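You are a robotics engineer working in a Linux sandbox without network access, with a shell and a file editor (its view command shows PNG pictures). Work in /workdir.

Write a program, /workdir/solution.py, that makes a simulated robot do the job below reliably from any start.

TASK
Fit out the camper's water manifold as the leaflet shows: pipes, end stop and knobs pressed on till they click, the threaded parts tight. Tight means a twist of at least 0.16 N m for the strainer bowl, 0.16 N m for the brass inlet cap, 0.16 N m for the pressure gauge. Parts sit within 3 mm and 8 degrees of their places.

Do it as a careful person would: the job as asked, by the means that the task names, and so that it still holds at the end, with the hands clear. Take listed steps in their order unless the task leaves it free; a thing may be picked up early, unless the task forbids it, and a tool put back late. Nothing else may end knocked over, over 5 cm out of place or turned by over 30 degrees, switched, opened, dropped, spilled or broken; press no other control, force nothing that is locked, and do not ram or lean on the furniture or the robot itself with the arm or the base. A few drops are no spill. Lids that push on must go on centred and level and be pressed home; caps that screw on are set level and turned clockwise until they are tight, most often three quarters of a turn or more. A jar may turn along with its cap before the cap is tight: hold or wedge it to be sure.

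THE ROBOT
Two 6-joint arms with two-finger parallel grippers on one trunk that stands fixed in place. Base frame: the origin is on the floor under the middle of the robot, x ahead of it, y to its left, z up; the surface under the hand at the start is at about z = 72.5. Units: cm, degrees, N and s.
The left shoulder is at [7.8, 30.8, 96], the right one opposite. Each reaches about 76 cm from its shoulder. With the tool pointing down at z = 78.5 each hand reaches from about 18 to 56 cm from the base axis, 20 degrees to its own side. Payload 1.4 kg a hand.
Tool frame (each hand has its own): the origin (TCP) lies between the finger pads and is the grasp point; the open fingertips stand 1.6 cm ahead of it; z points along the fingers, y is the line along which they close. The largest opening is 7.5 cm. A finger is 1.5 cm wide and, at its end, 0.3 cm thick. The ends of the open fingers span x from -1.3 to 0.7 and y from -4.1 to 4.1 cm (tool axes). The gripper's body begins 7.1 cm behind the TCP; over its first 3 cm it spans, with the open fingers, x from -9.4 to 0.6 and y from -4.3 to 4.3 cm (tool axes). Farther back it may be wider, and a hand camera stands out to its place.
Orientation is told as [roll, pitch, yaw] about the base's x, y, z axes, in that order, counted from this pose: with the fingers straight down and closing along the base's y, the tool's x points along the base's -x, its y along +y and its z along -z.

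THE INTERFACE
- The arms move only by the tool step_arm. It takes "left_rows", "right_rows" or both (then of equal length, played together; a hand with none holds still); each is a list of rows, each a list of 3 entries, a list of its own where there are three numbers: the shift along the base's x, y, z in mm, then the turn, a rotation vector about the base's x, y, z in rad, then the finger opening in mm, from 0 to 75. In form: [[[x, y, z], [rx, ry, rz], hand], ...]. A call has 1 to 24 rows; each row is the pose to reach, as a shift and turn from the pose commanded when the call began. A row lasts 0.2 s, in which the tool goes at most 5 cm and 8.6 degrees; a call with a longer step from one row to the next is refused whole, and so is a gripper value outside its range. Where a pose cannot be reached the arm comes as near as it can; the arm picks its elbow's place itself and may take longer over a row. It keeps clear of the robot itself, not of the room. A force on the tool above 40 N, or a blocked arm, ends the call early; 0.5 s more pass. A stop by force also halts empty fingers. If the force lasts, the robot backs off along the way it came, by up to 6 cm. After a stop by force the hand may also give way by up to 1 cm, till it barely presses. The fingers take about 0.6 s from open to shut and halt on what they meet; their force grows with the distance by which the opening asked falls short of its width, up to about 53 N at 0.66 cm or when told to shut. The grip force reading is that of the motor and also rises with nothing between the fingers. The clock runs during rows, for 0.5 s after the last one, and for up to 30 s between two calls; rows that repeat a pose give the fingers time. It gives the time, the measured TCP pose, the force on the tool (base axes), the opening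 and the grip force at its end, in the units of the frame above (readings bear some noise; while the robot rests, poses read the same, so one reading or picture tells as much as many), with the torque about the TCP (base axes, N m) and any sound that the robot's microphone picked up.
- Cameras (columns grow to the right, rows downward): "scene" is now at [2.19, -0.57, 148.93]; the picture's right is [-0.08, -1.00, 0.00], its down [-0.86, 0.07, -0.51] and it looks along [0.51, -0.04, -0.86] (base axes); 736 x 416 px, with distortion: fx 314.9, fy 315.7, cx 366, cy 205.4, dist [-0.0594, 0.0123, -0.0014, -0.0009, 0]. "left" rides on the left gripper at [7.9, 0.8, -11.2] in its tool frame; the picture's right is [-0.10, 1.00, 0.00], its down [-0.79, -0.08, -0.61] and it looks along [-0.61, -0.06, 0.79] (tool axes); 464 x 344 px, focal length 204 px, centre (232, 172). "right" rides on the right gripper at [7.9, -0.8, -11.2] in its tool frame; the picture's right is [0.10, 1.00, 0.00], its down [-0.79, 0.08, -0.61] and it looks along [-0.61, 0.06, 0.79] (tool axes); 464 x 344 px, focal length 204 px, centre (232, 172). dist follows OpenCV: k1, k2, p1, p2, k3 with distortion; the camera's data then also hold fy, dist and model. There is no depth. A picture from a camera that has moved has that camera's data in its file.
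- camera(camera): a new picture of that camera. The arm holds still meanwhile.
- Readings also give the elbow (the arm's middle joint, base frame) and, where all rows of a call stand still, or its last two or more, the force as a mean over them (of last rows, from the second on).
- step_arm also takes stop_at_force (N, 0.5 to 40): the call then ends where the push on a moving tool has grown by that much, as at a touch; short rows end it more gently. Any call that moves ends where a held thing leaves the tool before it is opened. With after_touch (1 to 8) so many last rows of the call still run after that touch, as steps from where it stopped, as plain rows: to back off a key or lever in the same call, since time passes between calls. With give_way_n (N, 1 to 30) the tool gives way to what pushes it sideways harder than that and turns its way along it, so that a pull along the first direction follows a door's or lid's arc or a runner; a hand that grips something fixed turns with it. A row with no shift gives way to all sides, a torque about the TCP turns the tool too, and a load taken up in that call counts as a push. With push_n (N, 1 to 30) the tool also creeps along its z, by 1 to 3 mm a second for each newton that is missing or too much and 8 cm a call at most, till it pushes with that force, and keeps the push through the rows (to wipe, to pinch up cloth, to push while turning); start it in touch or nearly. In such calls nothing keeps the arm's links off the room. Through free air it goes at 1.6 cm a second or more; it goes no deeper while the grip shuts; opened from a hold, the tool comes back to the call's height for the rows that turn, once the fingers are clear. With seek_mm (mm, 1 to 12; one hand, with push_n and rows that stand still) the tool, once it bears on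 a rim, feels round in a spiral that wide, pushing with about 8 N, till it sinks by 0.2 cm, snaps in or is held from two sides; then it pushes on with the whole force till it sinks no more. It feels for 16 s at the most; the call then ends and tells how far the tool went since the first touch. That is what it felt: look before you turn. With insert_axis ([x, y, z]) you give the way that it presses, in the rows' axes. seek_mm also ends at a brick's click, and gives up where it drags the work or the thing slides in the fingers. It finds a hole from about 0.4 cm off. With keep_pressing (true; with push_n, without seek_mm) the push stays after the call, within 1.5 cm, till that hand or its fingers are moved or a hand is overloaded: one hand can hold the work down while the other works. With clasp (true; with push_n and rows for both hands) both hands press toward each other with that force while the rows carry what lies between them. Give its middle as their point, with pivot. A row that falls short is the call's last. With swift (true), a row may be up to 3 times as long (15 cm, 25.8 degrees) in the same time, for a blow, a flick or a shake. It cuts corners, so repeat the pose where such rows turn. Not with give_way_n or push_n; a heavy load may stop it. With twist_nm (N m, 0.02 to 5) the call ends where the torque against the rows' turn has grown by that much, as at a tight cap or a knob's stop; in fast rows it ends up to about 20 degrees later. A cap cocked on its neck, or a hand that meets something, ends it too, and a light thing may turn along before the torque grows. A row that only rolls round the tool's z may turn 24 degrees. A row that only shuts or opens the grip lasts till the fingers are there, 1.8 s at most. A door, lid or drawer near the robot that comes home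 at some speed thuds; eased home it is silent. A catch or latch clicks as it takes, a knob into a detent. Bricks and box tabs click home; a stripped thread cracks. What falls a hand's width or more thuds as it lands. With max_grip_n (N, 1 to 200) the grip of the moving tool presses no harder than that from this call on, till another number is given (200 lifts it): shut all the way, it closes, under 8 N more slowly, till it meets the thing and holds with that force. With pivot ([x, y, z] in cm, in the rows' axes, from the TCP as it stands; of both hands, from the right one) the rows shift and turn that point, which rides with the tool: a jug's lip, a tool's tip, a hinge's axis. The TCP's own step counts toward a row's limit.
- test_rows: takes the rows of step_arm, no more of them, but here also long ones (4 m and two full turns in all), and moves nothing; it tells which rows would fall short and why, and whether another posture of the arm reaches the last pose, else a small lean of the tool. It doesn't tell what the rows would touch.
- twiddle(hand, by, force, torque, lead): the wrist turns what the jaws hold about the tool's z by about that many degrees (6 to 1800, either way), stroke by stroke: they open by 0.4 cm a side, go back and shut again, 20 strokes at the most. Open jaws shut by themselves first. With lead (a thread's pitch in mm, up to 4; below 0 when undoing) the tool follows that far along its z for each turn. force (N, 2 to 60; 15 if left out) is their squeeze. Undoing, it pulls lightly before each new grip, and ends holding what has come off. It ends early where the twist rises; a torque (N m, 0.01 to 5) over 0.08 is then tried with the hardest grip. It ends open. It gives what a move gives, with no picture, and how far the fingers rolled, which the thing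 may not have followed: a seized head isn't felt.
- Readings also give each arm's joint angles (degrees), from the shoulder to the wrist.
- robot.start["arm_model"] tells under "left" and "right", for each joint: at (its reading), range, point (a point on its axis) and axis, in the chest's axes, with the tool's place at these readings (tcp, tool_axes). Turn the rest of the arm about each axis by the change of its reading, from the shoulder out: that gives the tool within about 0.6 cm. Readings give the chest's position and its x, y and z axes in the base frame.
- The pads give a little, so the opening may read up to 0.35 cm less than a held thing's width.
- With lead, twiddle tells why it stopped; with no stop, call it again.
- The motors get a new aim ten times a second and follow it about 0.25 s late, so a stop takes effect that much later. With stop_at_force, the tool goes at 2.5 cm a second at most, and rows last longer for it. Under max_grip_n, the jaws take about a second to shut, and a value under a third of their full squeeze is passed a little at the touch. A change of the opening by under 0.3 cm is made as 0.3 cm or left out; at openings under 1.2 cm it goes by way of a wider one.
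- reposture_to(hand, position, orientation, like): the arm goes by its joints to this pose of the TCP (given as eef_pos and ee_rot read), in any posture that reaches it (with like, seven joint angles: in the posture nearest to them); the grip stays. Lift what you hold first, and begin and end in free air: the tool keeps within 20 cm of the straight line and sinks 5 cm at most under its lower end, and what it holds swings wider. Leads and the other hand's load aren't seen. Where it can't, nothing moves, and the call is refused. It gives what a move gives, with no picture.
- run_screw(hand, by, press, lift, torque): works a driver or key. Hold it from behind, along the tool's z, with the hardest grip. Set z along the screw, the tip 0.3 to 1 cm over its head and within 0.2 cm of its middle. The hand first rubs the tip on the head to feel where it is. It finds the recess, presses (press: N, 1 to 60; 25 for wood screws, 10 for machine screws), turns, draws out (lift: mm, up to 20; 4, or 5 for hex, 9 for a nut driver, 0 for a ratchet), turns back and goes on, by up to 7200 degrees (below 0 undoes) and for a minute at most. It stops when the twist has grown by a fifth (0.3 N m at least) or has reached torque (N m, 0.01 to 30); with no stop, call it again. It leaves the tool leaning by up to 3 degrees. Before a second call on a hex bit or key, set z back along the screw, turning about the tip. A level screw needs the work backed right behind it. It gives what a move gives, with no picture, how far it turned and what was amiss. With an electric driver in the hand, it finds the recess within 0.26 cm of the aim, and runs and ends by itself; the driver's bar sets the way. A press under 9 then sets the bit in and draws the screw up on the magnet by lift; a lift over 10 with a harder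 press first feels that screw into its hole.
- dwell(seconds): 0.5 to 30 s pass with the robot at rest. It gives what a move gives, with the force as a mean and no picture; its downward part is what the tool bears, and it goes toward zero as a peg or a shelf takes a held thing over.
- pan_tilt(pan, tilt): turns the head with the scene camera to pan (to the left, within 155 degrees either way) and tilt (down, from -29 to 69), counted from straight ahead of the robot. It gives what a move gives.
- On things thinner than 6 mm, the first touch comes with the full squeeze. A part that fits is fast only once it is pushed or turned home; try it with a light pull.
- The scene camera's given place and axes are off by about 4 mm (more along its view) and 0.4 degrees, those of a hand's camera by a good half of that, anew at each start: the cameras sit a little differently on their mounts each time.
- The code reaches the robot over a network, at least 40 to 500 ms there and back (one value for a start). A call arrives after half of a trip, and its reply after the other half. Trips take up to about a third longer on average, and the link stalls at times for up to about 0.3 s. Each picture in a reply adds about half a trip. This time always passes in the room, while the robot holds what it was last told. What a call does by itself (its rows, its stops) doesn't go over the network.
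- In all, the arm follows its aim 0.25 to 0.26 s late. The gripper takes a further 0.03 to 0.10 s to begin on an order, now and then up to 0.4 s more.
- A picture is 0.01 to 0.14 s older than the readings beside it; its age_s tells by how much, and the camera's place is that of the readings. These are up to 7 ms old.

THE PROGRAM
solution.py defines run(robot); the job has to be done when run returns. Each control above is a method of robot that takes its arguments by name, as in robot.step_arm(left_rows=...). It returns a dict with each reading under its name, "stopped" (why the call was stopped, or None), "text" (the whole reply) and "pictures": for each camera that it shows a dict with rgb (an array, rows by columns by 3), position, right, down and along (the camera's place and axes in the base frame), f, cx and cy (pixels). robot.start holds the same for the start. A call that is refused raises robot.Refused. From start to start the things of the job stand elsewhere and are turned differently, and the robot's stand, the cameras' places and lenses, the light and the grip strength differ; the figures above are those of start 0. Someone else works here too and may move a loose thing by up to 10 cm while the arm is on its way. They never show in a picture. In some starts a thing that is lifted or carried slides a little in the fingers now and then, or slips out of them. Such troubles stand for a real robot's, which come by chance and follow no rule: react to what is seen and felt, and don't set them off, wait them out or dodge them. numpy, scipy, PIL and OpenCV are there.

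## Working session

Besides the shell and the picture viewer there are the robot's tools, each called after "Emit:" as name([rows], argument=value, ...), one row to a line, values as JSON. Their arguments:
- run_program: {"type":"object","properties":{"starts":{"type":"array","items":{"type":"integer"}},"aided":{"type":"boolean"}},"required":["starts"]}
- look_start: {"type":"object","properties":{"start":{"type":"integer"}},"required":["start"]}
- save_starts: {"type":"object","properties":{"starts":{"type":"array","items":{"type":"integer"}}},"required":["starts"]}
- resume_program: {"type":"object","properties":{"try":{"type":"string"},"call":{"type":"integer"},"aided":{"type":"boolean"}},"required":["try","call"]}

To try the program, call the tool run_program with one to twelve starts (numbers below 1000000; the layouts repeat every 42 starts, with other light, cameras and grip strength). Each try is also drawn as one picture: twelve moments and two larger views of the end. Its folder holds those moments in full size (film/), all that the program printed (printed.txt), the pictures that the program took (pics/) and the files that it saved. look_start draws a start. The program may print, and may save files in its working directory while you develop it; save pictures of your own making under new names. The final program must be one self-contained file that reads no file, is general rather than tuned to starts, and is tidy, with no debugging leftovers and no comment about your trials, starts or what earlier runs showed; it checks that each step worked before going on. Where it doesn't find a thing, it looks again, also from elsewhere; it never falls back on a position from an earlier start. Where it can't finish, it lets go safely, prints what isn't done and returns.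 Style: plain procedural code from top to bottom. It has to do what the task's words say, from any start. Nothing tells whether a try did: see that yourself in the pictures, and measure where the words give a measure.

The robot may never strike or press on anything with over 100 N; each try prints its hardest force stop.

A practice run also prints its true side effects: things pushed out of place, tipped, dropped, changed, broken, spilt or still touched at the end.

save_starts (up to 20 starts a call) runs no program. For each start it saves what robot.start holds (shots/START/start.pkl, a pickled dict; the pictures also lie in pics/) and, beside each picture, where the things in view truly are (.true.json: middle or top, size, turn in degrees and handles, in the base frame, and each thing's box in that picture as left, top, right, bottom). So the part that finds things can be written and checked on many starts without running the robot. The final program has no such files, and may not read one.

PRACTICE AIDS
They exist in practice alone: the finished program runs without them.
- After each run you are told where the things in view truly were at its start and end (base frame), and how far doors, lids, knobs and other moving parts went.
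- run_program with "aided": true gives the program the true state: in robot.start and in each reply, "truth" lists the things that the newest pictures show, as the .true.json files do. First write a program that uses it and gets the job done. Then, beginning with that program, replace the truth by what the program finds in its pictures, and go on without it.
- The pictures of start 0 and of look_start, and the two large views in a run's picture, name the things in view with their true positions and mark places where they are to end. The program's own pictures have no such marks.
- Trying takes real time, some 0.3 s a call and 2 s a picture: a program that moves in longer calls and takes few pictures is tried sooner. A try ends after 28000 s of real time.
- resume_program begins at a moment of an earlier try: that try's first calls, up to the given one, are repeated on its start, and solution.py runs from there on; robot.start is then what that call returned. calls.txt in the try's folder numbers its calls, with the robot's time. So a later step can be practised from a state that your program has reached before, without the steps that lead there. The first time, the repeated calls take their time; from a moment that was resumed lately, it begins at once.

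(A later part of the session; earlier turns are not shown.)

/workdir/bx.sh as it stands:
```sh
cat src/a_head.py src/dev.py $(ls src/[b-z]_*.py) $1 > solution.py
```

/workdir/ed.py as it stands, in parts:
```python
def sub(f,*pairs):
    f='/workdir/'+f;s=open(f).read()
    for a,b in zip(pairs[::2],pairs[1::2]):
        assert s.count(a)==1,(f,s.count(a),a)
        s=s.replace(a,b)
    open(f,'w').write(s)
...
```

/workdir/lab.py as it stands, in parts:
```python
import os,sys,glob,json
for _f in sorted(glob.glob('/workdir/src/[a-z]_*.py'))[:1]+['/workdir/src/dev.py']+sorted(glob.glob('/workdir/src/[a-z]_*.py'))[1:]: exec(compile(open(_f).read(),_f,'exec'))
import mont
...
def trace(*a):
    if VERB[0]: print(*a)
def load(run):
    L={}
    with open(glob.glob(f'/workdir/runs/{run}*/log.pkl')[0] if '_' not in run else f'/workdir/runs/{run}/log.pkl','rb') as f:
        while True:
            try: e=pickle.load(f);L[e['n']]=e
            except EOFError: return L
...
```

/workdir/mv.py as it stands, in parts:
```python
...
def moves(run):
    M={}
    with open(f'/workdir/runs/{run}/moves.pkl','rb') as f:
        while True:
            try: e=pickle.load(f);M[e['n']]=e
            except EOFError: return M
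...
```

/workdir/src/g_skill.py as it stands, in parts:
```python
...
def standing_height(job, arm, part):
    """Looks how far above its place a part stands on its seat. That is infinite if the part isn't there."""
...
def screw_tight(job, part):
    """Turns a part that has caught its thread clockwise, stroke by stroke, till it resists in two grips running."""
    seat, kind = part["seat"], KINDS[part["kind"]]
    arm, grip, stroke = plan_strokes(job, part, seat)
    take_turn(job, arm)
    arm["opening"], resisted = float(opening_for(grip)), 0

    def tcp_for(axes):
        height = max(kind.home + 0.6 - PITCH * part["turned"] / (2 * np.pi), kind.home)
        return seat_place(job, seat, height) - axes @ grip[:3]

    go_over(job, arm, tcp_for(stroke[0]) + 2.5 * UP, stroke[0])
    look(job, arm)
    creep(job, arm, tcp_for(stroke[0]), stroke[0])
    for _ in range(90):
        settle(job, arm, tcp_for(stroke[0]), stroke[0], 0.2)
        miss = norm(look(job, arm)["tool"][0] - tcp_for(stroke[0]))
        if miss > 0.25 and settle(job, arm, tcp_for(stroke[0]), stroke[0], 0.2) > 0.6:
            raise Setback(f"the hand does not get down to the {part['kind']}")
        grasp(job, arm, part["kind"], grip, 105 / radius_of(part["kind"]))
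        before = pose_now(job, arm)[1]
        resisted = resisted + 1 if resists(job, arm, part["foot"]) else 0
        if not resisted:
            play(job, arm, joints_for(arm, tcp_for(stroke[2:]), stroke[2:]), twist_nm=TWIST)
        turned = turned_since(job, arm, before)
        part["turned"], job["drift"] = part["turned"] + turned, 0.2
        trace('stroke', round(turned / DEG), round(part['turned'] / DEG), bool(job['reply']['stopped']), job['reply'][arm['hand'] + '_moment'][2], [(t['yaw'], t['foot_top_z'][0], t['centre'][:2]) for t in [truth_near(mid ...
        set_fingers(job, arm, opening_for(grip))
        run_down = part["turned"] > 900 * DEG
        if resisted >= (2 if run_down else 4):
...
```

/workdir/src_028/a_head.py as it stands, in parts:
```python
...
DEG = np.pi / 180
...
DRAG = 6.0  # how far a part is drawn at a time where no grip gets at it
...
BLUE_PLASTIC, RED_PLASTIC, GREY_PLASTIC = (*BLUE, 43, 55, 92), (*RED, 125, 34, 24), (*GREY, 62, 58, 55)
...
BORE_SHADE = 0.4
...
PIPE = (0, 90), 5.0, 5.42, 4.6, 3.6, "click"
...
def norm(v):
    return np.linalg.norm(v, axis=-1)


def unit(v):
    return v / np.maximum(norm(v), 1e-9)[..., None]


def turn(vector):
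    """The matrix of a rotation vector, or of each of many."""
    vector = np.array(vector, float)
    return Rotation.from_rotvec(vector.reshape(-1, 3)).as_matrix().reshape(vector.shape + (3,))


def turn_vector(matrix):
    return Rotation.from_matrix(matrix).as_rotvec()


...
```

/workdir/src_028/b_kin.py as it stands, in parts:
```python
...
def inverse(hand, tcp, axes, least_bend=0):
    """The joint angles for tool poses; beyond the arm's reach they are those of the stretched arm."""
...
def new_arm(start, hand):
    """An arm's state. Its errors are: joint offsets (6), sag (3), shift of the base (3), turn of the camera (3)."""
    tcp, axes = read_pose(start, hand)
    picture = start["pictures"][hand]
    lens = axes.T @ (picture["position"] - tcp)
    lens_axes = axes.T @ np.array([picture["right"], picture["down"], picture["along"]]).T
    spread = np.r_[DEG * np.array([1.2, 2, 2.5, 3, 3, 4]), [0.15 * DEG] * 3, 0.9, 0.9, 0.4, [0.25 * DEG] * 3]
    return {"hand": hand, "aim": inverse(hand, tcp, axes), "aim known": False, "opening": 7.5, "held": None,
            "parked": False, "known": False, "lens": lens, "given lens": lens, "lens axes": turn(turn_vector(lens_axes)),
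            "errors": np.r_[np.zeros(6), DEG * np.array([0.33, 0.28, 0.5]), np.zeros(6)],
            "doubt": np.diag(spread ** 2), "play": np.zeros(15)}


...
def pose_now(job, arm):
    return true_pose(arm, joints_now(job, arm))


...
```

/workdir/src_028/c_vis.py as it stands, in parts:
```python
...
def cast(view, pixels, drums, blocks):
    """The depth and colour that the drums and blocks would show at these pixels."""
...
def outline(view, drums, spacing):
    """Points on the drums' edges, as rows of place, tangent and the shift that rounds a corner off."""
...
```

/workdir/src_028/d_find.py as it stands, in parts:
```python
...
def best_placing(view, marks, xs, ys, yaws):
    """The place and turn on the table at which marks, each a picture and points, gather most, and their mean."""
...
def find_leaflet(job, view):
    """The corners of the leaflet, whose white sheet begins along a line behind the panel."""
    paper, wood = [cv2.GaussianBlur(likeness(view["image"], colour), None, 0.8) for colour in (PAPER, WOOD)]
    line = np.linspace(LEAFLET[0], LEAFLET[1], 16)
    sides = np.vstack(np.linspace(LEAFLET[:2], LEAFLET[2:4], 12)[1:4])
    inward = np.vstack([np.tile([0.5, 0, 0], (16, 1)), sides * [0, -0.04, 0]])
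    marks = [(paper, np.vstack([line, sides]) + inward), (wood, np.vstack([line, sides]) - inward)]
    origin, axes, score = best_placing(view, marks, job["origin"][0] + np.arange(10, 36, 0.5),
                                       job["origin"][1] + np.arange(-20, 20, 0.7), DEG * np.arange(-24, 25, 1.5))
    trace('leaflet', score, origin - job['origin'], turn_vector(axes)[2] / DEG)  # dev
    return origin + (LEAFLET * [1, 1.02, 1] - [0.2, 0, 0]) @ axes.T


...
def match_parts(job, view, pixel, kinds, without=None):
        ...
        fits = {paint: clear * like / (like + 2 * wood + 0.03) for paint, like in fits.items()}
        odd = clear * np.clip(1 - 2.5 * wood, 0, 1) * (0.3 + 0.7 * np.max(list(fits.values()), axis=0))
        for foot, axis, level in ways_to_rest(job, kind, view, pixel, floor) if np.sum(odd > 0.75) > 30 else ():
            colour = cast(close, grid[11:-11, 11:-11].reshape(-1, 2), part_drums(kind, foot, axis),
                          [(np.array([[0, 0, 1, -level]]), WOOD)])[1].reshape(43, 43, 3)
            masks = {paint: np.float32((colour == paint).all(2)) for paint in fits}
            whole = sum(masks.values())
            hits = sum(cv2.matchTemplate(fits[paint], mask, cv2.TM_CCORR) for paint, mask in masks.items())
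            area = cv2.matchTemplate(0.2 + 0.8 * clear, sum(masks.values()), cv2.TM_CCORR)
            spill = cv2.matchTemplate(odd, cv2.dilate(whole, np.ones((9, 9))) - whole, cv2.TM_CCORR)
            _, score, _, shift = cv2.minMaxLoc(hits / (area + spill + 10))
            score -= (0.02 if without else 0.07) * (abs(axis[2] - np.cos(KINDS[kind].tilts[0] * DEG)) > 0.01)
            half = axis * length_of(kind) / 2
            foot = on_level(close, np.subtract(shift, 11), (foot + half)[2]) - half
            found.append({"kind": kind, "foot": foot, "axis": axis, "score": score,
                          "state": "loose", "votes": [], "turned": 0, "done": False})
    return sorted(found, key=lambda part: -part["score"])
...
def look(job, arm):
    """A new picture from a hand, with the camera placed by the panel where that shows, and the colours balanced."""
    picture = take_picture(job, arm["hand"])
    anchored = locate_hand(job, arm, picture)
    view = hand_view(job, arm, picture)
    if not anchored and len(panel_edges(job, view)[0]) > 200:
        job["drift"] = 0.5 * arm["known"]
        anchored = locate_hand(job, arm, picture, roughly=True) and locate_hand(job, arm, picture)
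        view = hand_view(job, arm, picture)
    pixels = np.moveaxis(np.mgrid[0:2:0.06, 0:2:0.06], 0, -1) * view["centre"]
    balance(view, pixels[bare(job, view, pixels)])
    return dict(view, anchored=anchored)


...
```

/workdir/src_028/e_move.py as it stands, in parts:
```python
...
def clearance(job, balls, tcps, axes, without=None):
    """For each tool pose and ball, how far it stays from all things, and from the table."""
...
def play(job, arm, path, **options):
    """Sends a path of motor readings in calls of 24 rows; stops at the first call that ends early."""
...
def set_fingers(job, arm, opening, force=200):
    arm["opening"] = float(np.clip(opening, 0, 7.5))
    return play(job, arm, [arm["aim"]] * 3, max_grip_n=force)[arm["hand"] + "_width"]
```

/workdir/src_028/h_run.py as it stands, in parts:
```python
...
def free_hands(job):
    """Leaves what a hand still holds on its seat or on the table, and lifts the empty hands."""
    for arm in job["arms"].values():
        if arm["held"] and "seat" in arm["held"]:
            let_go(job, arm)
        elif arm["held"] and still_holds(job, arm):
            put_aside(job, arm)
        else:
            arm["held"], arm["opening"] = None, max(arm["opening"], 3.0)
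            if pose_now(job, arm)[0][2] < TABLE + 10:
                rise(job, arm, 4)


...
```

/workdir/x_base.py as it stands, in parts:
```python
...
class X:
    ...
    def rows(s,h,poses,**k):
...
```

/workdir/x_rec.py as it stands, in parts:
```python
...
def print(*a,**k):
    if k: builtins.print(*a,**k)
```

```bash
cd /workdir; cat o.sh; awk '{n=substr($1,2)+0; if(n>=300 && n<=375) print}' runs/028_start14/out.txt | cut -c1-200; python - <<'EOF'
import pickle,numpy as np
f=open('/workdir/runs/028_start14/moves.pkl','rb')
while True:
    try: e=pickle.load(f)
    except EOFError: break
    if 317<=e['n']<=362:
        h=e['hand'];r=e['r'];print(e['n'],h,r[h+'_eef_pos'],r[h+'_ee_rot'],r[h+'_contact_force'],r[h+'_width'],r[h+'_grasp_force'])
EOF
```

```text
f=$(ls -d runs/$1 runs/$1_* 2>/dev/null | head -1)/out.txt
sed -e 's/  */ /g' -e 's/\[ /[/g' -e 's/ \]/]/g' -e 's/array//g' -e 's/; the commanded pose.*//' -e 's/stopped in row/row/' -e 's/ (\(left\|right\) hand)//' -e 's/ yaw [-0-9.]*$//' $f | grep -v "lens 0.[7-9]\|lens 1\|leaflet 0\|panel 0.[7-9]\|CALIB\|SURVEY \[\]"
[302] sight blue knob ax [-0.6  0. ] 0.77 0.97 False margin 0.29 | err [-2.6  2.6  0.3] tilt 0 72.5 yaw 57.0
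[306] low blue knob ax [-1.2 -0.4] 0.89 by [-0.16 -0.09  0.01] 0.0 | err [-2.8  2.4  0.3] tilt 0 72.5 yaw 57.0
[313] load blue knob ax [-0.6  0.4] 0.92 slid [-4.04  0.52 -1.79]  | err [-2.7  2.6 -0.6] tilt 3 80.2 yaw 2.0
[316] load blue knob ax [-1.2  1.5] 0.76 slid [-4.6   0.87 -1.61]  | err [-2.5  1.9 -0.3] tilt 4 78.7 yaw 6.0
[319] entered 2 [ 0.15  0.59 -7.53]
[334] pressed 37.5 0 [ -9.82   2.08 -15.5 ] [2.4, -1.3, 30.6]
[338] SITS blue knob ax [0.9 1.8] 0.62 [-0.62  0.39  1.14] | err [-3.9  2.7 -0.1] tilt 0 77.4 yaw 5.0
[341] SITS blue knob ax [-0.4  1. ] 0.74 [0.14 0.19 1.  ] | err [-3.4  2.3 -0.3] tilt 0 77.4 yaw 5.0
[353]    >> {} ['heard: snap'] [49.75, 12.89, 79.18] F [-1.3, 0.0, 16.8] M [0.01, 0.32, 0.08] w 2.87 57.8
[353] pressed 20.0 1 [-2.01 -0.02 -5.65] [-1.3, 0.0, 16.8]
[356] PLAN ('screen', 3.6, 11.8) left phi 16 y 0.0 pad 0.29 pick 0.46 total 0.92 from [55.54 38.37] to None
[359] sight screen ax [-0.6 -0.5] 0.67 0.77 False margin 0.5 | err [-3.3  3.1  0.7] tilt 0 72.5 yaw -65.0
[363] low screen ax [-1.  -0.5] 0.61 by [-0.63 -0.06  0.36] 0.0 | err [-4.   3.1  1. ] tilt 0 72.5 yaw -65.0
[369] load screen ax [0.  0.4] 0.51 slid [-0.57  0.25 -0.7 ]  | err [-4.   1.7  1.1] tilt 1 79.7 yaw -83.0
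[372] load screen ax [ 1.1 -0.8] 0.52 slid [ 0.75  0.67 -1.22]  | err [-5.5  2.1  1.4] tilt 1 78.9 yaw -83.0
[375] entered 2 [ -1.48   0.99 -12.45]
317 left [49.84, 13.2, 80.37] [0.6, -20.0, -44.5] [-2.0, -0.1, 0.3] 2.87 57.4
318 left [49.54, 12.99, 80.02] [0.3, -20.0, -44.6] [-1.8, 0.5, 0.1] 2.86 57.6
319 left [49.7, 13.23, 79.55] [0.2, -19.8, -44.7] [0.3, -0.9, 2.1] 2.86 58.2
320 left [49.7, 13.15, 79.47] [0.2, -19.9, -44.6] [0.4, 0.1, 3.2] 2.87 58.5
321 left [49.59, 13.11, 79.42] [0.2, -20.0, -44.6] [-1.6, 1.6, 4.2] 2.86 58.8
322 left [49.54, 13.06, 79.3] [0.2, -19.9, -44.5] [0.7, -0.8, 6.6] 2.84 57.5
323 left [49.45, 13.06, 79.19] [0.2, -19.9, -44.4] [-0.3, 0.3, 8.1] 2.84 58.1
324 left [49.41, 13.07, 79.12] [0.2, -19.9, -44.4] [1.1, -0.6, 10.2] 2.84 58.6
325 left [49.4, 13.29, 79.04] [0.0, -19.6, -44.4] [-1.5, 0.5, 11.7] 2.84 58.3
326 left [49.31, 13.18, 78.97] [0.0, -19.5, -44.4] [1.0, -0.8, 14.3] 2.84 57.7
327 left [49.28, 13.24, 78.89] [0.0, -19.7, -44.4] [-0.3, 0.0, 16.3] 2.84 58.3
328 left [49.25, 13.27, 78.8] [-0.2, -19.2, -44.4] [1.4, -0.9, 19.6] 2.84 57.8
329 left [49.13, 13.22, 78.7] [-0.4, -18.9, -44.3] [-0.3, -1.0, 20.6] 2.84 58.0
330 left [49.01, 13.23, 78.57] [-0.5, -18.7, -44.3] [1.1, 0.1, 22.6] 2.84 58.0
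331 left [48.95, 13.22, 78.46] [-0.6, -18.5, -44.2] [0.8, -1.0, 24.6] 2.84 57.7
332 left [48.82, 13.31, 78.03] [-0.8, -18.2, -44.2] [1.5, -0.6, 25.9] 2.84 57.9
333 left [48.8, 13.35, 77.96] [-0.9, -18.2, -44.1] [2.2, -1.7, 28.9] 2.84 57.8
334 left [48.74, 13.36, 77.85] [-0.9, -18.1, -44.1] [2.4, -1.3, 30.6] 2.84 58.1
335 left [49.61, 13.03, 79.51] [0.1, -20.1, -44.5] [-4.5, 2.3, 0.8] 2.84 58.2
336 left [49.63, 13.04, 79.53] [0.1, -20.1, -44.5] [-3.0, 1.2, 0.1] 4.54 0.0
337 left [49.72, 13.17, 82.47] [0.4, -19.8, -44.6] [-1.4, -0.4, -1.4] 4.54 0.1
339 left [50.03, 12.9, 83.62] [1.7, -7.8, -59.8] [-4.1, 2.6, -0.1] 4.54 0.2
340 left [50.0, 12.8, 83.44] [1.8, -7.2, -60.5] [-3.8, 2.0, -0.2] 4.54 0.2
342 left [50.23, 12.79, 80.47] [2.1, -7.4, -60.5] [0.2, 0.3, 1.5] 4.54 0.0
343 left [50.13, 12.93, 80.33] [2.0, -7.1, -60.6] [-1.8, 0.6, 1.1] 4.54 0.1
344 left [49.86, 12.9, 79.81] [1.5, -6.7, -60.6] [-0.3, 0.2, -0.3] 4.54 0.1
345 left [49.91, 12.89, 79.81] [1.6, -6.7, -60.7] [-0.7, 0.7, 0.5] 2.89 57.4
346 left [49.92, 12.97, 79.7] [1.4, -6.8, -60.4] [-2.8, 2.1, 1.8] 2.89 58.0
347 left [49.88, 12.95, 79.65] [1.6, -7.0, -60.6] [-1.2, 1.1, 5.2] 2.87 57.4
348 left [49.8, 12.84, 79.6] [1.5, -6.9, -60.7] [-0.6, 0.6, 7.3] 2.87 57.8
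349 left [49.78, 12.83, 79.55] [1.3, -6.7, -60.6] [-1.5, 0.3, 8.8] 2.87 57.8
350 left [49.82, 12.89, 79.47] [1.4, -6.8, -60.5] [-0.7, -0.7, 11.8] 2.87 58.3
351 left [49.8, 12.87, 79.41] [1.2, -6.6, -60.4] [0.2, -1.0, 14.3] 2.87 58.2
352 left [49.81, 12.94, 79.36] [1.3, -6.7, -60.5] [1.1, -1.1, 16.3] 2.87 57.8
353 left [49.75, 12.89, 79.18] [1.3, -6.8, -60.6] [-1.3, 0.0, 16.8] 2.87 57.8
354 left [49.88, 12.99, 79.63] [1.6, -6.7, -60.5] [-5.7, 1.9, -0.1] 2.87 57.9
355 left [49.86, 12.87, 79.67] [1.6, -6.8, -60.6] [-3.2, 0.4, -0.3] 4.57 0.1
356 left [49.75, 12.93, 82.63] [1.3, -6.5, -60.6] [2.4, -0.4, -0.3] 4.57 0.1
357 left [55.65, 38.12, 79.68] [-0.2, -18.4, 2.9] [4.7, 0.6, -0.3] 3.98 0.0
358 left [55.8, 38.45, 79.89] [-0.2, -19.0, 3.6] [1.7, -0.2, 0.2] 3.98 0.0
360 left [55.62, 38.6, 78.91] [0.1, -19.4, 6.0] [4.5, 0.9, -0.3] 3.98 0.1
361 left [56.25, 38.5, 77.69] [0.3, -20.8, 5.8] [-0.2, -0.5, 1.6] 3.98 0.1
362 left [55.98, 38.59, 76.65] [0.3, -20.4, 6.1] [0.9, 0.8, 1.1] 3.98 0.1
```

```bash
cd /workdir; cat src/c_vis.py
```

```text
# ---------------------------------------------------------------- fitting outlines to pictures

OPPONENT = np.array([[0.3, 0.4, 0.3], [0.7, -0.7, 0], [0.4, 0.4, -0.8]])

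# A part's pose, the share of its outline that matches, by what length that outweighs the rest, and its pixels.
Fit = namedtuple("Fit", "foot axis share worth pixels")


def new_view(picture):
    """A picture without distortion, with its camera's data."""
    image, f = picture["rgb"].astype(np.float32), picture["f"]
    if "dist" in picture:
        ideal = np.array([[f, 0, picture["cx"]], [0, f, picture["cy"]], [0, 0, 1]])
        real = ideal + np.diag([0, picture["fy"] - f, 0])
        maps = cv2.initUndistortRectifyMap(real, np.array(picture["dist"]), None, ideal, image.shape[1::-1], cv2.CV_32F)
        image = cv2.remap(image, *maps, cv2.INTER_CUBIC)
    axes = np.array([picture["right"], picture["down"], picture["along"]]).T
    return {"image": image, "f": f, "centre": np.array([picture["cx"], picture["cy"]]) - 0.5, "blocks": [],
            "at": np.array(picture["position"], float), "axes": turn(turn_vector(axes)),
            "free": np.ones(image.shape[:2], np.float32), "load": NO_DRUMS}


def project(view, points):
    seen = (points - view["at"]) @ view["axes"]
    return seen[..., :2] / np.maximum(seen[..., 2:], 0.1) * view["f"] + view["centre"]


def rays(view, pixels):
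    flat = (pixels - view["centre"]) / view["f"]
    return unit(np.concatenate([flat, np.ones_like(flat[..., :1])], -1) @ view["axes"].T)


def on_level(view, pixels, height):
    """Where the rays through these pixels meet a level plane."""
    ways = rays(view, np.asarray(pixels, float))
    return view["at"] + ways * (height - view["at"][2]) / np.minimum(ways[..., 2:], -1e-3)


def sample(image, pixels):
    """The image's values at a two-dimensional array of pixels; zero outside."""
    return cv2.remap(image, pixels.astype(np.float32), None, cv2.INTER_LINEAR, borderValue=0)


def cast(view, pixels, drums, blocks):
    """The depth and colour that the drums and blocks would show at these pixels."""
    ways = rays(view, pixels)
    axes = drums[:, 3:6] - drums[:, :3]
    offset = view["at"] - drums[:, :3]
    start, rate = (offset * unit(axes)).sum(1), ways @ unit(axes).T + 1e-9
    a, b, c = 1.000001 - rate ** 2, ways @ offset.T - rate * start, (offset ** 2).sum(1) - start ** 2
    outer, inner = [np.sqrt(np.maximum(b * b - a * (c - drums[:, k] ** 2), 0)) for k in (6, 7)]
    ends = -start / rate, (norm(axes) - start) / rate
    enter = np.maximum((-b - outer) / a, np.minimum(*ends))
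    in_bore = np.abs(enter * a + b) < inner
    enter = np.where(in_bore, (inner - b) / a, enter)
    enter[(enter >= np.minimum((outer - b) / a, np.maximum(*ends))) | (enter < 0)] = 1e4
    ray, nearest = np.arange(len(ways)), enter.argmin(1)
    depth = enter[ray, nearest]
    axis, reached = unit(axes)[nearest], offset[nearest] + depth[:, None] * ways
    upward = np.where(depth == np.minimum(*ends)[ray, nearest], -np.sign(rate[ray, nearest]) * axis[:, 2],
                      unit(reached - axis * (reached * axis).sum(1, keepdims=True))[:, 2])
    colour = np.where(upward[:, None] > 0.45, drums[nearest, 8:11], drums[nearest, 11:14])
    colour = np.where(in_bore[ray, nearest, None], BORE_SHADE * drums[nearest, 11:14], colour)
    colour[depth == 1e4] = WOOD
    for planes, paint in blocks:
        rate = ways @ planes[:, :3].T + 1e-9
        meet = -(planes[:, :3] @ view["at"] + planes[:, 3]) / rate
        enter = np.where(rate < 0, meet, 0).max(1)
        hit = (enter < np.where(rate > 0, meet, 1e4).min(1)) & (enter < depth)
        depth[hit], colour[hit] = enter[hit], paint
    return depth, colour


def outline(view, drums, spacing):
    """Points on the drums' edges, as rows of place, tangent and the shift that rounds a corner off."""
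    rows = [np.zeros((0, 9))]
    for row in drums:
        start, end, radius = row[:3], row[3:6], row[6]
        axis, to_lens = unit(end - start), view["at"] - (start + end) / 2
        density = view["f"] / max(norm(to_lens), 12) / spacing
        across = to_lens - (to_lens @ axis) * axis
        front, side = unit(across), np.cross(axis, unit(across))
        angles = np.linspace(0, 2 * np.pi, max(int(6.3 * radius * density), 10), endpoint=False)[:, None]
        out, tangent = np.cos(angles) * front + np.sin(angles) * side, np.cos(angles) * side - np.sin(angles) * front
        for wanted, middle, rim, corner in ((row[14], end, radius, out + axis), (row[15], start, radius, out - axis),
                                            (row[17], end, row[7], axis - out), (row[17], start, row[7], -axis - out)):
            if wanted:
                normal = unit(np.cross(tangent, middle + rim * out - view["at"]))
                jut = (normal * corner).sum(1, keepdims=True)
                rows.append(np.c_[middle + rim * out, tangent, -0.09 * normal * (jut - np.clip(jut, -1, 1))])
        lean = radius / max(norm(across), 1e-6)
        count = int(norm(end - start) * density * (front @ unit(to_lens)) + 0.5)
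        if row[16] and lean < 1 and count:
            spine = start + (np.arange(count)[:, None] + 0.5) / count * (end - start)
            for sign in (-1, 1):
                flank = radius * (lean * front + sign * np.sqrt(1 - lean ** 2) * side)
                rows.append(np.c_[spine + flank, np.tile(np.r_[axis, 0, 0, 0], (count, 1))])
    return np.vstack(rows)


def plate_outline(origin, axes):
    rows = []
    for along, count in ((0, 20), (1, 46)):
        way, out = np.eye(3)[along], np.eye(3)[1 - along]
        for t in np.linspace(-0.93, 0.93, count):
            rows += [np.r_[origin + axes @ (PLATE * (t * way + sign * out + max(top, 0.3) * UP)), axes @ way,
                           -0.05 * axes @ (sign * out + (2 * top - 1) * UP)] for sign in (-1, 1) for top in (0, 1)]
    return np.array(rows)


def image_normals(view, points, tangents):
    return unit(project(view, points + 0.01 * tangents) - project(view, points))[:, ::-1] * [1, -1]


def visible_edges(view, rows, drums, blocks):
    """Those outline points that show: place, normal in the picture, and the change of colour to expect."""
    pixels, normals = project(view, rows[:, :3]), image_normals(view, rows[:, :3], rows[:, 3:6])
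    keep = sample(view["free"], pixels[:, None] + normals[:, None] * [[-1.5], [0], [1.5]]).min(1) > 0.99
    keep &= (rows[:, :3] - view["at"]) @ view["axes"][:, 2] > 3
    rows, pixels, normals = rows[keep], pixels[keep], normals[keep]
    before, after = [cast(view, pixels + s * normals, drums, blocks + view["blocks"]) for s in (-0.15, 0.15)]
    change = (after[1] - before[1]) @ OPPONENT.T
    keep = np.minimum(before[0], after[0]) > norm(rows[:, :3] - view["at"]) - 0.65
    keep &= norm(change) > 20
    return (rows[:, :3] + rows[:, 6:])[keep], normals[keep], (unit(change) * np.clip(70 / (norm(change) + 1), 1, 2.5)[:, None])[keep]


def find_edges(view, points, normals, changes, reach):
    """For each point the pixel of the best matching edge along its normal, and a weight."""
    if not len(points):
        return np.zeros((0, 2)), np.zeros(0)
    pixels, steps = project(view, points), np.arange(-reach - 1.5, reach + 1.6, 0.5)
    line = sample(view["image"], pixels[:, None] + normals[:, None] * steps[:, None]) @ OPPONENT.T
    slope, steps = (line[:, 4:] + line[:, 3:-1] - line[:, 1:-3] - line[:, :-4]) / 2, steps[2:-2]
    agree = np.einsum("nkc,nc->nk", slope, changes)
    score = np.maximum(agree, 0) ** 2 / (norm(slope) * norm(changes)[:, None] + 1e-3)
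    best = (score * np.exp(-0.5 * (steps / (reach + 0.5)) ** 2))[:, 1:-1].argmax(1) + 1
    each = np.arange(len(best))
    a, b, c = agree[each, best - 1], agree[each, best], agree[each, best + 1]
    shift = steps[best] + 0.5 * np.clip((c - a) / np.maximum(2 * (2 * b - a - c), 1e-3), -1, 1)
    return pixels + normals * shift[:, None], np.clip((score[each, best] - 4) / 20, 0, 1) * (np.abs(shift) < reach)


def pixel_rates(view, points, normals, pivot):
    """How far each point moves along its normal for a shift (3) and a turn about the pivot (3)."""
    seen = (points - view["at"]) @ view["axes"]
    rate = np.c_[normals, -(normals * seen[:, :2]).sum(1) / seen[:, 2]] * view["f"] / seen[:, 2:] @ view["axes"].T
    return np.c_[rate, np.cross(points - pivot, rate)]


def fit_motion(view, edges_at, pivot, freedom, reaches, start=None):
    """The shift and turn about the pivot that brings an outline onto the picture's edges.

    The columns of freedom are the motions allowed, each one standard deviation long; edges_at(motion) gives
    the visible edges. Returns the multiples of those columns, their information, and the share and pixels
    of the points that match.
    """
    amounts = np.zeros(freedom.shape[1]) if start is None else start
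    for reach in reaches:
        points, normals, changes = edges_at(freedom @ amounts)
        targets, strength = find_edges(view, points, normals, changes, reach)
        rates = pixel_rates(view, points, normals, pivot + (freedom @ amounts)[:3]) @ freedom
        misses = ((targets - project(view, points)) * normals).sum(1)
        for scale in (reach, reach / 2, reach / 3, reach / 3):
            weights = strength / (1 + (misses / scale) ** 2) ** 2
            information = rates.T @ (rates * weights[:, None])
            step = np.linalg.solve(information + np.eye(len(amounts)), rates.T @ (weights * misses) - amounts)
            amounts, misses = amounts + step, misses - rates @ step
    matched = targets[(strength > 0.15) & (np.abs(misses) < 0.9)]
    return amounts, information, len(matched) / max(len(points), 1), matched


def panel_edges(job, view):
    drums, blocks = surroundings(job)
    rows = np.vstack([outline(view, panel_drums(job["origin"], job["axes"]), 3),
                      plate_outline(job["origin"], job["axes"])])
    return visible_edges(view, rows, np.vstack([drums, view["load"]]), blocks)


def fit_panel(job, view, freedom, reaches, start=None):
    return fit_motion(view, lambda motion: panel_edges(with_panel_moved(job, motion), view),
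                      job["origin"], freedom, reaches, start)


def fit_part(job, view, part, foot, axis, freedom, reaches):
    """Refines a part's pose from this guess.

    The part's seeming size says little about its distance, so an extra shift along the view is fitted and dropped.
    """
    others, blocks = surroundings(job, part)
    pivot = foot + axis * KINDS[part["kind"]].grip

    def pose_at(motion):
        return pivot + motion[:3] + turn(motion[3:]) @ (foot - pivot), turn(motion[3:]) @ axis

    def edges_at(motion):
        drums = part_drums(part["kind"], *pose_at(motion))
        if part["state"] == "held" and KINDS[part["kind"]].joint == "click":  # shaded plastic is of one tone
            drums[:, 8:14] = np.tile(drums[:, 8:11] + drums[:, 11:14], 2) / 2
        return visible_edges(view, outline(view, drums, 1), np.vstack([drums, others]), blocks)

    along = np.r_[0.02 * (pivot - view["at"]), 0, 0, 0]
    amounts, _, share, pixels = fit_motion(view, edges_at, pivot, np.c_[freedom, along], reaches)
    worth = len(pixels) * (1 - 0.45 / share) * norm(pivot - view["at"]) / view["f"] if share else -9
    return Fit(*pose_at(freedom @ amounts[:-1]), share * min(len(pixels) / 25, 1), worth, pixels)


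def explains_more(view, kind, fit, former):
    """Whether a fit matches edges that lie clearly off the outline of a former one."""
    known = project(view, outline(view, part_drums(kind, former.foot, former.axis), 1)[:, :3])
    return np.sum(norm(fit.pixels[:, None] - known).min(1) > 2) >= 10


def hand_view(job, arm, picture):
    """A hand's picture with the tool's true pose, and with the hand's own body and load as things in the way."""
    view, width = new_view(picture), job["reply"][arm["hand"] + "_width"]
    read_axes = view["axes"] @ arm["lens axes"].T
    view["joints"] = inverse(arm["hand"], view["at"] - read_axes @ arm["given lens"], read_axes)
    view["tool"] = tcp, axes = true_pose(arm, view["joints"])
    view["at"], view["axes"] = tcp + axes @ arm["lens"], axes @ arm["lens axes"]
    pieces = [tcp + ((piece + [0, width / 2, 0]) * [1, sign, 1]) @ axes.T
              for sign in (-1, 1) for piece in (FINGER[:6], FINGER[3:])]
    pieces.append(box_corners(tcp + axes @ [-4.3, 0, -10], axes, [5, 7, 4.3]))
    view["blocks"] = [block(points, DARK) for points in pieces]
    covered = np.zeros(view["free"].shape, np.uint8)
    for points in pieces:
        cv2.fillConvexPoly(covered, cv2.convexHull(np.round(project(view, points)).astype(np.int32)), 1)
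    view["free"] -= cv2.morphologyEx(covered, cv2.MORPH_GRADIENT, np.ones((3, 3)))
    if arm["held"]:
        foot, axis = arm["held"]["in hand"]
        view["load"] = part_drums(arm["held"]["kind"], tcp + axes @ foot, axes @ axis)
    return view


def panel_motions(job, arm, q):
    """How the panel seems to move in the hand's picture for a change of each of the arm's errors."""
    tcp, axes = true_pose(arm, q)
    columns = []
    for change in 1e-4 * np.eye(15):
        other, other_axes = true_pose(arm, q, arm["errors"] + change)
        spin = axes @ other_axes.T
        columns.append(1e4 * np.r_[tcp + spin @ (job["origin"] - other) - job["origin"], turn_vector(spin)])
    return np.array(columns).T


def ring_marks(view, origin, axes, blur):
    """For the panel's blue and red rings: where the picture has their colour, and their places."""
    drums = panel_drums(origin, axes)
    red, green, blue = np.moveaxis(view["image"] / (view["image"].sum(2, keepdims=True) + 30), 2, 0)
    return [(np.sqrt(cv2.GaussianBlur(mask.astype(np.float32), None, blur)),
             drums[(drums[:, 8:11] == colour).all(1), 3:6])
            for colour, mask in ((BLUE, blue - red > 0.15), (RED, red - 1.6 * green > 0.12))]


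def rough_panel_motion(job, view):
    """The turn of the camera that lays the panel's coloured rings onto those in the picture, as a panel's motion."""
    marks, angles = ring_marks(view, job["origin"], job["axes"], 4), DEG * np.arange(-12, 12.1, 0.6)
    nods = turn([view["axes"] @ [a, b, 0] for a in angles for b in angles])
    spins = np.vstack([nods @ turn(view["axes"][:, 2] * roll) for roll in DEG * np.arange(-14, 15, 2)])
    score = sum(sample(image, project(view, view["at"] + (rings - view["at"]) @ spins.transpose(0, 2, 1))).sum(1)
                for image, rings in marks)
    best = spins[score.argmax()]
    return np.r_[(best - np.eye(3)) @ (job["origin"] - view["at"]), turn_vector(best)]


def locate_hand(job, arm, picture, roughly=False):
    """Learns the arm's errors and the panel's drift from where the panel shows in the hand's picture."""
    arm["play"] = np.zeros(15)
    play = np.diag(np.r_[DEG * np.array([0.14, 0.07, 0.07, 0.12, 0.14, 0.12]), 0, 0, 0, 0.04, 0.04, 0.02, 0, 0, 0])
    causes = np.c_[np.linalg.cholesky(arm["doubt"]), play]
    drift = job["drift"] * np.diag([1, 1, 0, 0, 0, 0.06])
    view = hand_view(job, arm, picture)
    freedom = np.c_[panel_motions(job, arm, view["joints"]) @ causes, drift]
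    start = np.linalg.lstsq(freedom, rough_panel_motion(job, view), rcond=None)[0] if roughly else None
    amounts, information, share, pixels = fit_panel(job, view, freedom, (6, 4, 3) if roughly else (5, 3, 2), start)
    trace('locate', arm['hand'], share, len(pixels), 'drift', (drift @ amounts[30:])[[0, 1, 5]] * [10, 10, 57]) if (share < .6 and len(pixels) > 10) or norm(drift @ amounts[30:]) > .15 else 0  # dev
    if share < 0.45 + 0.15 * roughly or len(pixels) < 60:
        return False
    arm["errors"] = arm["errors"] + causes[:, :15] @ amounts[:15]
    arm["play"] = play @ amounts[15:30]
    move_panel(job, drift @ amounts[30:])
    if not roughly:
        spread = np.linalg.inv(0.3 * information + np.eye(len(amounts)))[:15, :15]
        arm["doubt"] = causes[:, :15] @ spread @ causes[:, :15].T + 0.01 * play @ play.T
        job["drift"] = 0.01
    return True


def locate_lens(arm, picture, width):
    """Finds where the camera sits on the hand from the outline of the fingers."""
    view = new_view(picture)
    view["at"], view["axes"] = arm["lens"], arm["lens axes"]
    points, tangents, outward = [], [], []
    for sign in (-1, 1):
        for start, end, out in (([0.7, 0.3, 1], [0.7, 0.52, -0.3], 1), ([0.7, 0.76, -1.2], [0.7, 1.92, -4], 1),
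                                ([-0.65, 0, 1.15], [-2.55, 0, -0.8], -1)):
            line = (np.linspace(start, end, 15) + [0, width / 2, 0]) * [1, sign, 1]
            points += list(line)
            tangents += [unit(line[1] - line[0])] * 15
            outward += [[0, sign * out, 0]] * 15
    points, tangents = np.array(points), np.array(tangents)
    normals = image_normals(view, points, tangents)
    normals *= np.sign(((project(view, points + outward) - project(view, points)) * normals).sum(1))[:, None]
    brighter = np.tile(unit(OPPONENT @ np.subtract(WHITE, DARK)), (len(points), 1))
    freedom = 0.6 * np.eye(6, 3)
    amounts, _, share, _ = fit_motion(view, lambda motion: (points + motion[:3], normals, brighter),
                                      np.zeros(3), freedom, (12, 8, 4, 2))
    trace('lens', share, freedom @ amounts)  # dev
    if share > 0.6:
        arm["lens"] = arm["lens"] - (freedom @ amounts)[:3]
    return share > 0.6
```

```bash
cd /workdir; cat > fin.py <<'EOF'
"""Builds the final solution.py from src/ without the lines marked dev, and checks names."""
import glob,ast,re,builtins,sys
text=''.join(open(f).read() for f in sorted(glob.glob('/workdir/src/[a-z]_*.py')))
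text='\n'.join(l for l in text.split('\n') if not l.rstrip().endswith('# dev')).rstrip()+'\n'
text=re.sub(r'\n{4,}','\n\n\n',text)
open((sys.argv+['/workdir/tmp/final.py'])[1],'w').write(text)
tree=ast.parse(text);used={n.id for n in ast.walk(tree) if isinstance(n,ast.Name) and isinstance(n.ctx,ast.Load)}
top=set()
for n in tree.body:
    if isinstance(n,(ast.FunctionDef,ast.ClassDef)): top.add(n.name)
    elif isinstance(n,(ast.Import,ast.ImportFrom)): top|={a.asname or a.name for a in n.names}
    else: top|={m.id for m in ast.walk(n) if isinstance(m,ast.Name) and isinstance(m.ctx,ast.Store)}
print('unused',top-used-{'run'})
for f in tree.body:
    if isinstance(f,ast.FunctionDef):
        st={m.id for m in ast.walk(f) if isinstance(m,ast.Name) and isinstance(m.ctx,ast.Store)}|{m.arg for m in ast.walk(f) if isinstance(m,ast.arg)}|{m.name for m in ast.walk(f) if isinstance(m,ast.FunctionDef) and m is not f}
        ld={m.id for m in ast.walk(f) if isinstance(m,ast.Name) and isinstance(m.ctx,ast.Load)}
        if st-ld-{'_'}: print(f.name,'unused',st-ld-{'_'})
        if ld-st-top-set(dir(builtins)): print(f.name,'UNDEFINED',ld-st-top-set(dir(builtins)))
        if st&top-set('xyz'): print(f.name,'shadows',st&top)
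for i,l in enumerate(text.split('\n')):
    if len(l)>120: print('long',i+1,l)
print(len(text.split('\n')),'lines')
EOF
python fin.py
```

```text
unused set()
cast shadows {'enter'}
locate_hand shadows {'play'}
find_leaflet unused {'score'}
run UNDEFINED {'setback'}
long 46     "end stop": Kind([(0, 2.5, 0.76, 0, GREY_PLASTIC), (2.5, 3.78, 1.12, 0, GREY_PLASTIC)], (82, 0, 180), 3.15, *PIPE[2:]),
long 285     bend = np.arccos(np.clip((out ** 2 + up ** 2 - upper ** 2 - fore ** 2) / (2 * upper * fore), -1, np.cos(least_bend)))
long 305             "parked": False, "known": False, "lens": lens, "given lens": lens, "lens axes": turn(turn_vector(lens_axes)),
long 478     return (rows[:, :3] + rows[:, 6:])[keep], normals[keep], (unit(change) * np.clip(70 / (norm(change) + 1), 1, 2.5)[:, None])[keep]
long 775         paints = {tuple(paint) for paint in (*drums[:, 8:14].reshape(-1, 3), *BORE_SHADE * drums[drums[:, 7] > 0, 11:14])}
long 1179     gaps = np.array([clearance(job, body, share * DRAG * ways, turn(0 * ways), part)[0].min(1) for share in (0.3, 0.6, 1)])
1762 lines
```

```bash
cd /workdir; cat > tmp/e1.py <<'EOF'
import sys,re; sys.path.insert(0,'/workdir')
from ed import *
sub('src/a_head.py','''(2.5, 3.78, 1.12, 0, GREY_PLASTIC)], (82, 0, 180), 3.15, *PIPE[2:]),''','''(2.5, 3.78, 1.12, 0, GREY_PLASTIC)],
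                     (82, 0, 180), 3.15, *PIPE[2:]),''')
sub('src/b_kin.py','''    bend = np.arccos(np.clip((out ** 2 + up ** 2 - upper ** 2 - fore ** 2) / (2 * upper * fore), -1, np.cos(least_bend)))
''','''    cosine = (out ** 2 + up ** 2 - upper ** 2 - fore ** 2) / (2 * upper * fore)
    bend = np.arccos(np.clip(cosine, -1, np.cos(least_bend)))
''','''    return {"hand": hand, "aim": inverse(hand, tcp, axes), "aim known": False, "opening": 7.5, "held": None,
            "parked": False, "known": False, "lens": lens, "given lens": lens, "lens axes": turn(turn_vector(lens_axes)),
''','''    return {"hand": hand, "opening": 7.5, "held": None, "parked": False, "calibrated": False,
            "aim": inverse(hand, tcp, axes), "aim known": False,
            "lens": lens, "given lens": lens, "lens axes": turn(turn_vector(lens_axes)),
''')
for f in ('d_find','g_skill','h_run'):
    s=open(f'src/{f}.py').read();open(f'src/{f}.py','w').write(s.replace('arm["known"]','arm["calibrated"]'))
sub('src/c_vis.py','''    return (rows[:, :3] + rows[:, 6:])[keep], normals[keep], (unit(change) * np.clip(70 / (norm(change) + 1), 1, 2.5)[:, None])[keep]
''','''    gain = np.clip(70 / (norm(change) + 1), 1, 2.5)
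    return (rows[:, :3] + rows[:, 6:])[keep], normals[keep], (unit(change) * gain[:, None])[keep]
''','''    play = np.diag(np.r_[DEG''','''    slack = np.diag(np.r_[DEG''','arm["doubt"]), play]','arm["doubt"]), slack]','= play @ amounts[15:30]','= slack @ amounts[15:30]','0.01 * play @ play.T','0.01 * slack @ slack.T',
'''(freedom @ amounts)[:3]
    return share > 0.6
''','''(freedom @ amounts)[:3]
''')
s=open('src/c_vis.py').read();i=s.index('def cast(');j=s.index('def outline(');open('src/c_vis.py','w').write(s[:i]+re.sub(r'\benter\b','entry',s[i:j])+s[j:])
sub('src/d_find.py','''        paints = {tuple(paint) for paint in (*drums[:, 8:14].reshape(-1, 3), *BORE_SHADE * drums[drums[:, 7] > 0, 11:14])}
''','''        paints = set(map(tuple, np.vstack([drums[:, 8:11], drums[:, 11:14], BORE_SHADE * drums[drums[:, 7] > 0, 11:14]])))
'''.replace('''        paints = set(map(tuple, np.vstack([drums[:, 8:11], drums[:, 11:14], BORE_SHADE * drums[drums[:, 7] > 0, 11:14]])))
''','''        bores = BORE_SHADE * drums[drums[:, 7] > 0, 11:14]
        paints = {tuple(paint) for paint in (*drums[:, 8:14].reshape(-1, 3), *bores)}
'''),'origin, axes, score = best_placing(view, marks, job["origin"][0] + np.arange(10, 36, 0.5),\n    ','origin, axes, _ = best_placing(view, marks, job["origin"][0] + np.arange(10, 36, 0.5),\n',
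"trace('leaflet', score,","trace('leaflet', _,",'0.2 + 0.8 * clear, sum(masks.values()),','0.2 + 0.8 * clear, whole,')
sub('src/f_plan.py','''    gaps = np.array([clearance(job, body, share * DRAG * ways, turn(0 * ways), part)[0].min(1) for share in (0.3, 0.6, 1)])
''','''    gaps = np.array([clearance(job, body, share * DRAG * ways, turn(0 * ways), part)[0].min(1)
                     for share in (0.3, 0.6, 1)])
''')
EOF
python tmp/e1.py; python fin.py; grep -n '"known"\|'"'known'" *.py | grep -v solution | head; grep -n "def fix" -A12 lab.py
```

```text
unused set()
run UNDEFINED {'setback'}
1767 lines
t10.py:14:            v=look(job,arm);arm['known']=i>=2
13:def fix(job):
14-    c=job['clutter'];job.setdefault('range',53)
15-    if c.shape[1]==15: job['clutter']=np.c_[c[:,:11],c[:,8:]]
16-    return job
17-def view_of(e):
18-    job=copy.deepcopy(e['job']);fix(job)
19-    class R:
20-        def camera(s,camera): return dict(pictures={camera:e['pic']},truth=e['truth'])
21-    job['robot']=R();arm=job['arms'][e['cam']];return job,arm,look(job,arm)
22-def trace_picture(job,cam,r): TRUTH[0]=r['truth'] or []
23-def zoom(view,c,half=3.2,size=400,pts=(),rot=True):
24-    p=project(view,np.array(c,float));h=half*view['f']/np.linalg.norm(c-view['at']);s=size/2/h*(-1 if rot else 1)
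25-    M=np.array([[s,0,size/2-s*p[0]],[0,s,size/2-s*p[1]]]);im=np.clip(cv2.warpAffine(view['image'],M,(size,size),flags=cv2.INTER_CUBIC),0,255).astype(np.uint8)[...,::-1].copy()
```

```bash
cd /workdir; cat > tmp/e1.py <<'EOF'
import sys,re; sys.path.insert(0,'/workdir')
from ed import *
sub('src/g_skill.py','''till it resists in two grips running."""
''','''till it resists in two grips running.

    A part that is neither seen nor felt on its seat counts as lost.
    """
''','''stroke[0])
    look(job, arm)
    creep''','''stroke[0])
    if np.isinf(standing_height(job, arm, part)) and not part["turned"]:
        del part["seat"]
    creep''','''        before = pose_now(job, arm)[1]
''','''        part["seat"], before = seat, pose_now(job, arm)[1]
''')
sub('src/h_run.py','''            arm["held"], arm["opening"] = None, max(arm["opening"], 3.0)
''','''            arm["held"] = None
            if not arm["opening"]:
                set_fingers(job, arm, max(job["reply"][arm["hand"] + "_width"] + 1.7, 3))
''')
EOF
python tmp/e1.py; python fin.py; sh bx.sh; export OMP_NUM_THREADS=1; (DROP=cap python mock.py 024_start20 2>&1 | tail -5) & python mock.py 024_start21 2>&1 | tail -5; wait; rm -rf src_029; cp -r src src_029; du -sh runs; df -h /workdir | tail -1
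```

```text
unused set()
run UNDEFINED {'setback'}
1773 lines
Looking things over again, since the red knob would not go onto its seat.
dropped cap [ 38.18 -25.48  73.97] [ 0.  0. -1.]
Looking things over again, since the right arm was stopped: left the tool.
calls 627 171 s; not on: []
Not done: the screen.
Not done: the bowl.
Not done: the gauge.
Not done: the cap.
calls 597 188 s; not on: ['gauge', 'bowl', 'blue knob', 'blue knob', 'red knob', 'cap', 'red knob', 'screen']
5.4G	runs
/dev/vda        252G  7.9G   74G  10% /
```

```bash
cd /workdir; for s in 20 21; do grep -c SETBACK runs/mock_start$s/out.txt; done; grep -B14 SETBACK runs/mock_start21/out.txt | cut -c1-170 | head -40; sed -n 50,90p mock.py
```

```text
2
6
[141] PLAN ('red knob', -3.8, -8.6) left phi 20 y 0.0 pad 0.0 pick 0.31 total 1.53 from [50.57 39.87] to None
[146] sight red knob ax [0.3 0.1] 0.82 1.0 False margin 0.24 | err [ 0.  -0.8  0.9] tilt 0 0 yaw 0
[150] low red knob ax [0.1 0.2] 1.0 by [-0.48  0.06  0.35] 0.0 | err [-0.5 -0.8  1.3] tilt 0 0 yaw 0
[157] load red knob ax [-0.8  0.7] 1.0 slid [ 0.12 -0.01 -0.25]  | err [-1.7  1.1  1.3] tilt 0 0 yaw 0
[159] load red knob ax [-0.  0.] 1.0 slid [ 0.1  -0.01 -0.26]  | err [-1.7  1.   1.4] tilt 1 0 yaw 0
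[174] NOT entered [-0.91  1.02 -4.68]
[175] pull [-0.  -0.   0.9]
[176] load red knob ax [-0. -0.] 0.99 slid [ 0.1  -0.   -0.26]  | err [-1.6  1.   1.5] tilt 1 0 yaw 0
[191] NOT entered [ 1.53 -1.46 -4.65]
[192] pull [-0.   0.   0.9]
[193] load red knob ax [ 0.1 -0. ] 1.0 slid [ 0.13 -0.02 -0.28]  | err [-1.7  1.   1.4] tilt 1 0 yaw 0
[208] NOT entered [-3.42  3.55 -4.68]
[210] pull [0.01 0.   0.9 ]
[211] load red knob ax [-0.1  0.1] 0.99 slid [ 0.05  0.   -0.21]  | err [-1.7  1.   1.3] tilt 1 0 yaw 0
[211] SETBACK the red knob would not go onto its seat
--
[220] PLAN ('red knob', -3.8, -8.6) right phi 4 y 0.0 pad 0.0 pick 0.22 total 0.54 from [31.15 -8.16] to None
[224] sight red knob ax [0.2 0.3] 0.8 1.0 False margin 0.21 | err [-1.3  0.4  0.5] tilt 0 0 yaw 0
[228] low red knob ax [0.3 0.3] 1.0 by [-0.42 -0.29  0.37] 0.0 | err [-1.7  0.1  0.9] tilt 0 0 yaw 0
[234] load red knob ax [-1. -0.] 0.99 slid [ 0.12 -0.03 -0.41]  | err [-1.5  0.   1.2] tilt 0 0 yaw 0
[236] load red knob ax [0. 0.] 0.98 slid [ 0.09 -0.07 -0.38]  | err [-1.4  0.   1. ] tilt 1 0 yaw 0
[251] NOT entered [-0.56  0.04 -4.92]
[252] pull [-0.  -0.   0.9]
[253] load red knob ax [-0.1 -0. ] 0.99 slid [ 0.11 -0.05 -0.4 ]  | err [-1.6  0.1  1.2] tilt 1 0 yaw 0
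[268] NOT entered [ 2.82  0.42 -4.8 ]
[269] pull [ 0.  -0.   0.9]
[270] load red knob ax [0.3 0. ] 0.99 slid [ 0.16 -0.06 -0.41]  | err [-1.6  0.1  1.2] tilt 1 0 yaw 0
[285] NOT entered [-4.14 -0.53 -4.79]
[286] pull [-0.   0.   0.9]
[287] load red knob ax [-0.2 -0. ] 0.98 slid [ 0.12 -0.03 -0.41]  | err [-1.6  0.1  1.2] tilt 0 0 yaw 0
[287] SETBACK the red knob would not go onto its seat
--
[295] PLAN ('red knob', -3.8, -8.6) right phi 4 y 0.0 pad 0.0 pick 0.16 total 0.48 from [ 50.27 -37.89] to None
[298] sight red knob ax [0.5 0.1] 0.81 1.0 False margin 0.2 | err [-1.4 -0.3  0.4] tilt 0 0 yaw 0
[302] low red knob ax [ 0.6 -0.2] 1.0 by [-0.4   0.14  0.32] 0.0 | err [-1.8 -0.2  0.8] tilt 0 0 yaw 0
[308] load red knob ax [-1.1 -0.1] 1.0 slid [ 0.06 -0.08 -0.37]  | err [-1.6 -0.   1.2] tilt 1 0 yaw 0
[310] load red knob ax [ 0.1 -0. ] 0.99 slid [ 0.02 -0.1  -0.31]  | err [-1.6 -0.1  1.2] tilt 0 0 yaw 0
[325] NOT entered [-0.68 -0.14 -4.84]
[326] pull [ 0.  -0.   0.9]
[327] load red knob ax [-0.1 -0. ] 1.0 slid [ 0.02 -0.07 -0.33]  | err [-1.7 -0.   1.2] tilt 0 0 yaw 0
                for p in s.w['parts'] if w<a['width'] else []:
                    f,x=ax.T@(p['foot']-t),ax.T@p['axis'];wd=extent(p['kind'],x[1])+extent(p['kind'],-x[1]) if abs(x[1])>.7 else 2*radius_of(p['kind'])
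                    if min(norm(f+x*l-PADS[0]) for l in np.linspace(0,length_of(p['kind']),12))<1 and w<wd<a['width']+.3 and (not a['held'] or wd>w0): a['held'],a['rel'],w0=p,(f,x),wd
                a['width']=w0-.1 if a['held'] else w
                tip=t+ax@[.3,0,1.6]
                for p in s.w['parts'] if not a['held'] and w<1 else []:
                    if drum_distances(tip[None],part_drums(p['kind'],p['foot'],p['axis'])).min()<1.2 and tip[2]<p['foot'][2]+extent(p['kind'],p['axis'][2]): p['foot']=p['foot']+LEVEL*(t-old[0])
                continue
            k=KINDS[p['kind']];f=t+ax@a['rel'][0];p['axis']=ax@a['rel'][1];f0=f.copy()
            seats=[x for st in STEPS for x in st if x[0]==p['kind'] and norm(LEVEL*(seat_place(s.w,x,0)-f))<.25 and f[2]<TABLE+k.rim]
            if seats: p['on']=seats[0]
            if 'on' in p and f[2]>TABLE+k.rim and not p.get('fast'): del p['on']
            if 'on' in p:
                low=k.home if k.joint=='loose' else k.sunk-.1
                if k.joint=='click' and f[2]<TABLE+k.home-1.5 and not p.get('fast'): p['fast']=1;text='heard: snap'
                if k.joint=='thread':
                    dt=-turn_vector(ax@old[1].T)[2];ex=max(p.get('t',0)+dt-TIGHT,0);p['t']=p.get('t',0)+dt-ex;ax=turn(UP*ex)@ax;p['fast']=p['t']>.2;low=k.home+.6*(1-p['t']/TIGHT)
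                elif p.get('fast'): low=k.home
                f=seat_place(s.w,p['on'],low if p.get('fast') else max(low,f[2]-TABLE));ax=swing(ax@a['rel'][1],UP)@ax;p['axis']=UP;a['q']=joints_for(a,f-ax@a['rel'][0],ax)
                if k.joint=='thread' and ex>0 and 'twist_nm' in o: a['cmd']=forward(h,a['q']);return s.reply(stopped='twist')
            elif f[2]<TABLE+k.rim and any(norm(LEVEL*(seat_place(s.w,x,0)-f))<1.5 for st in STEPS for x in st): f[2]=TABLE+k.rim;a['q']=joints_for(a,f-ax@a['rel'][0],ax)
            p['foot']=f
            if p['kind'] in s.drop and f[2]>TABLE+4.5:
                s.drop.remove(p['kind']);A=resting_axes([s.rng.choice(k.tilts[1:])],5);s.rest(p,A[s.rng.integers(len(A))]);a.update(held=None,width=0,cmd=forward(h,a['q']));print('dropped',p['kind'],p['foot'],p['axis']);return s.reply(stopped='left the tool')
        return s.reply(text)
TIGHT=float(os.environ.get('TIGHT',250))*DEG
r=Robot(sys.argv[1],int((sys.argv+[0])[2]));d=f'/workdir/runs/mock_{sys.argv[1][4:]}';os.makedirs(d,exist_ok=True);os.chdir(d);os.system('rm -f *');t=time.time();S.run(r)
print('calls',r.n,round(time.time()-t),'s; not on:',[p['kind'] for p in r.w['parts'] if 'on' not in p])
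```

```bash
cd /workdir; sed -i "s/low=k.home if k.joint=='loose' else k.sunk-.1/low=k.home if k.joint=='loose' else k.sunk-.3/" mock.py
```

```text
(no output)
```

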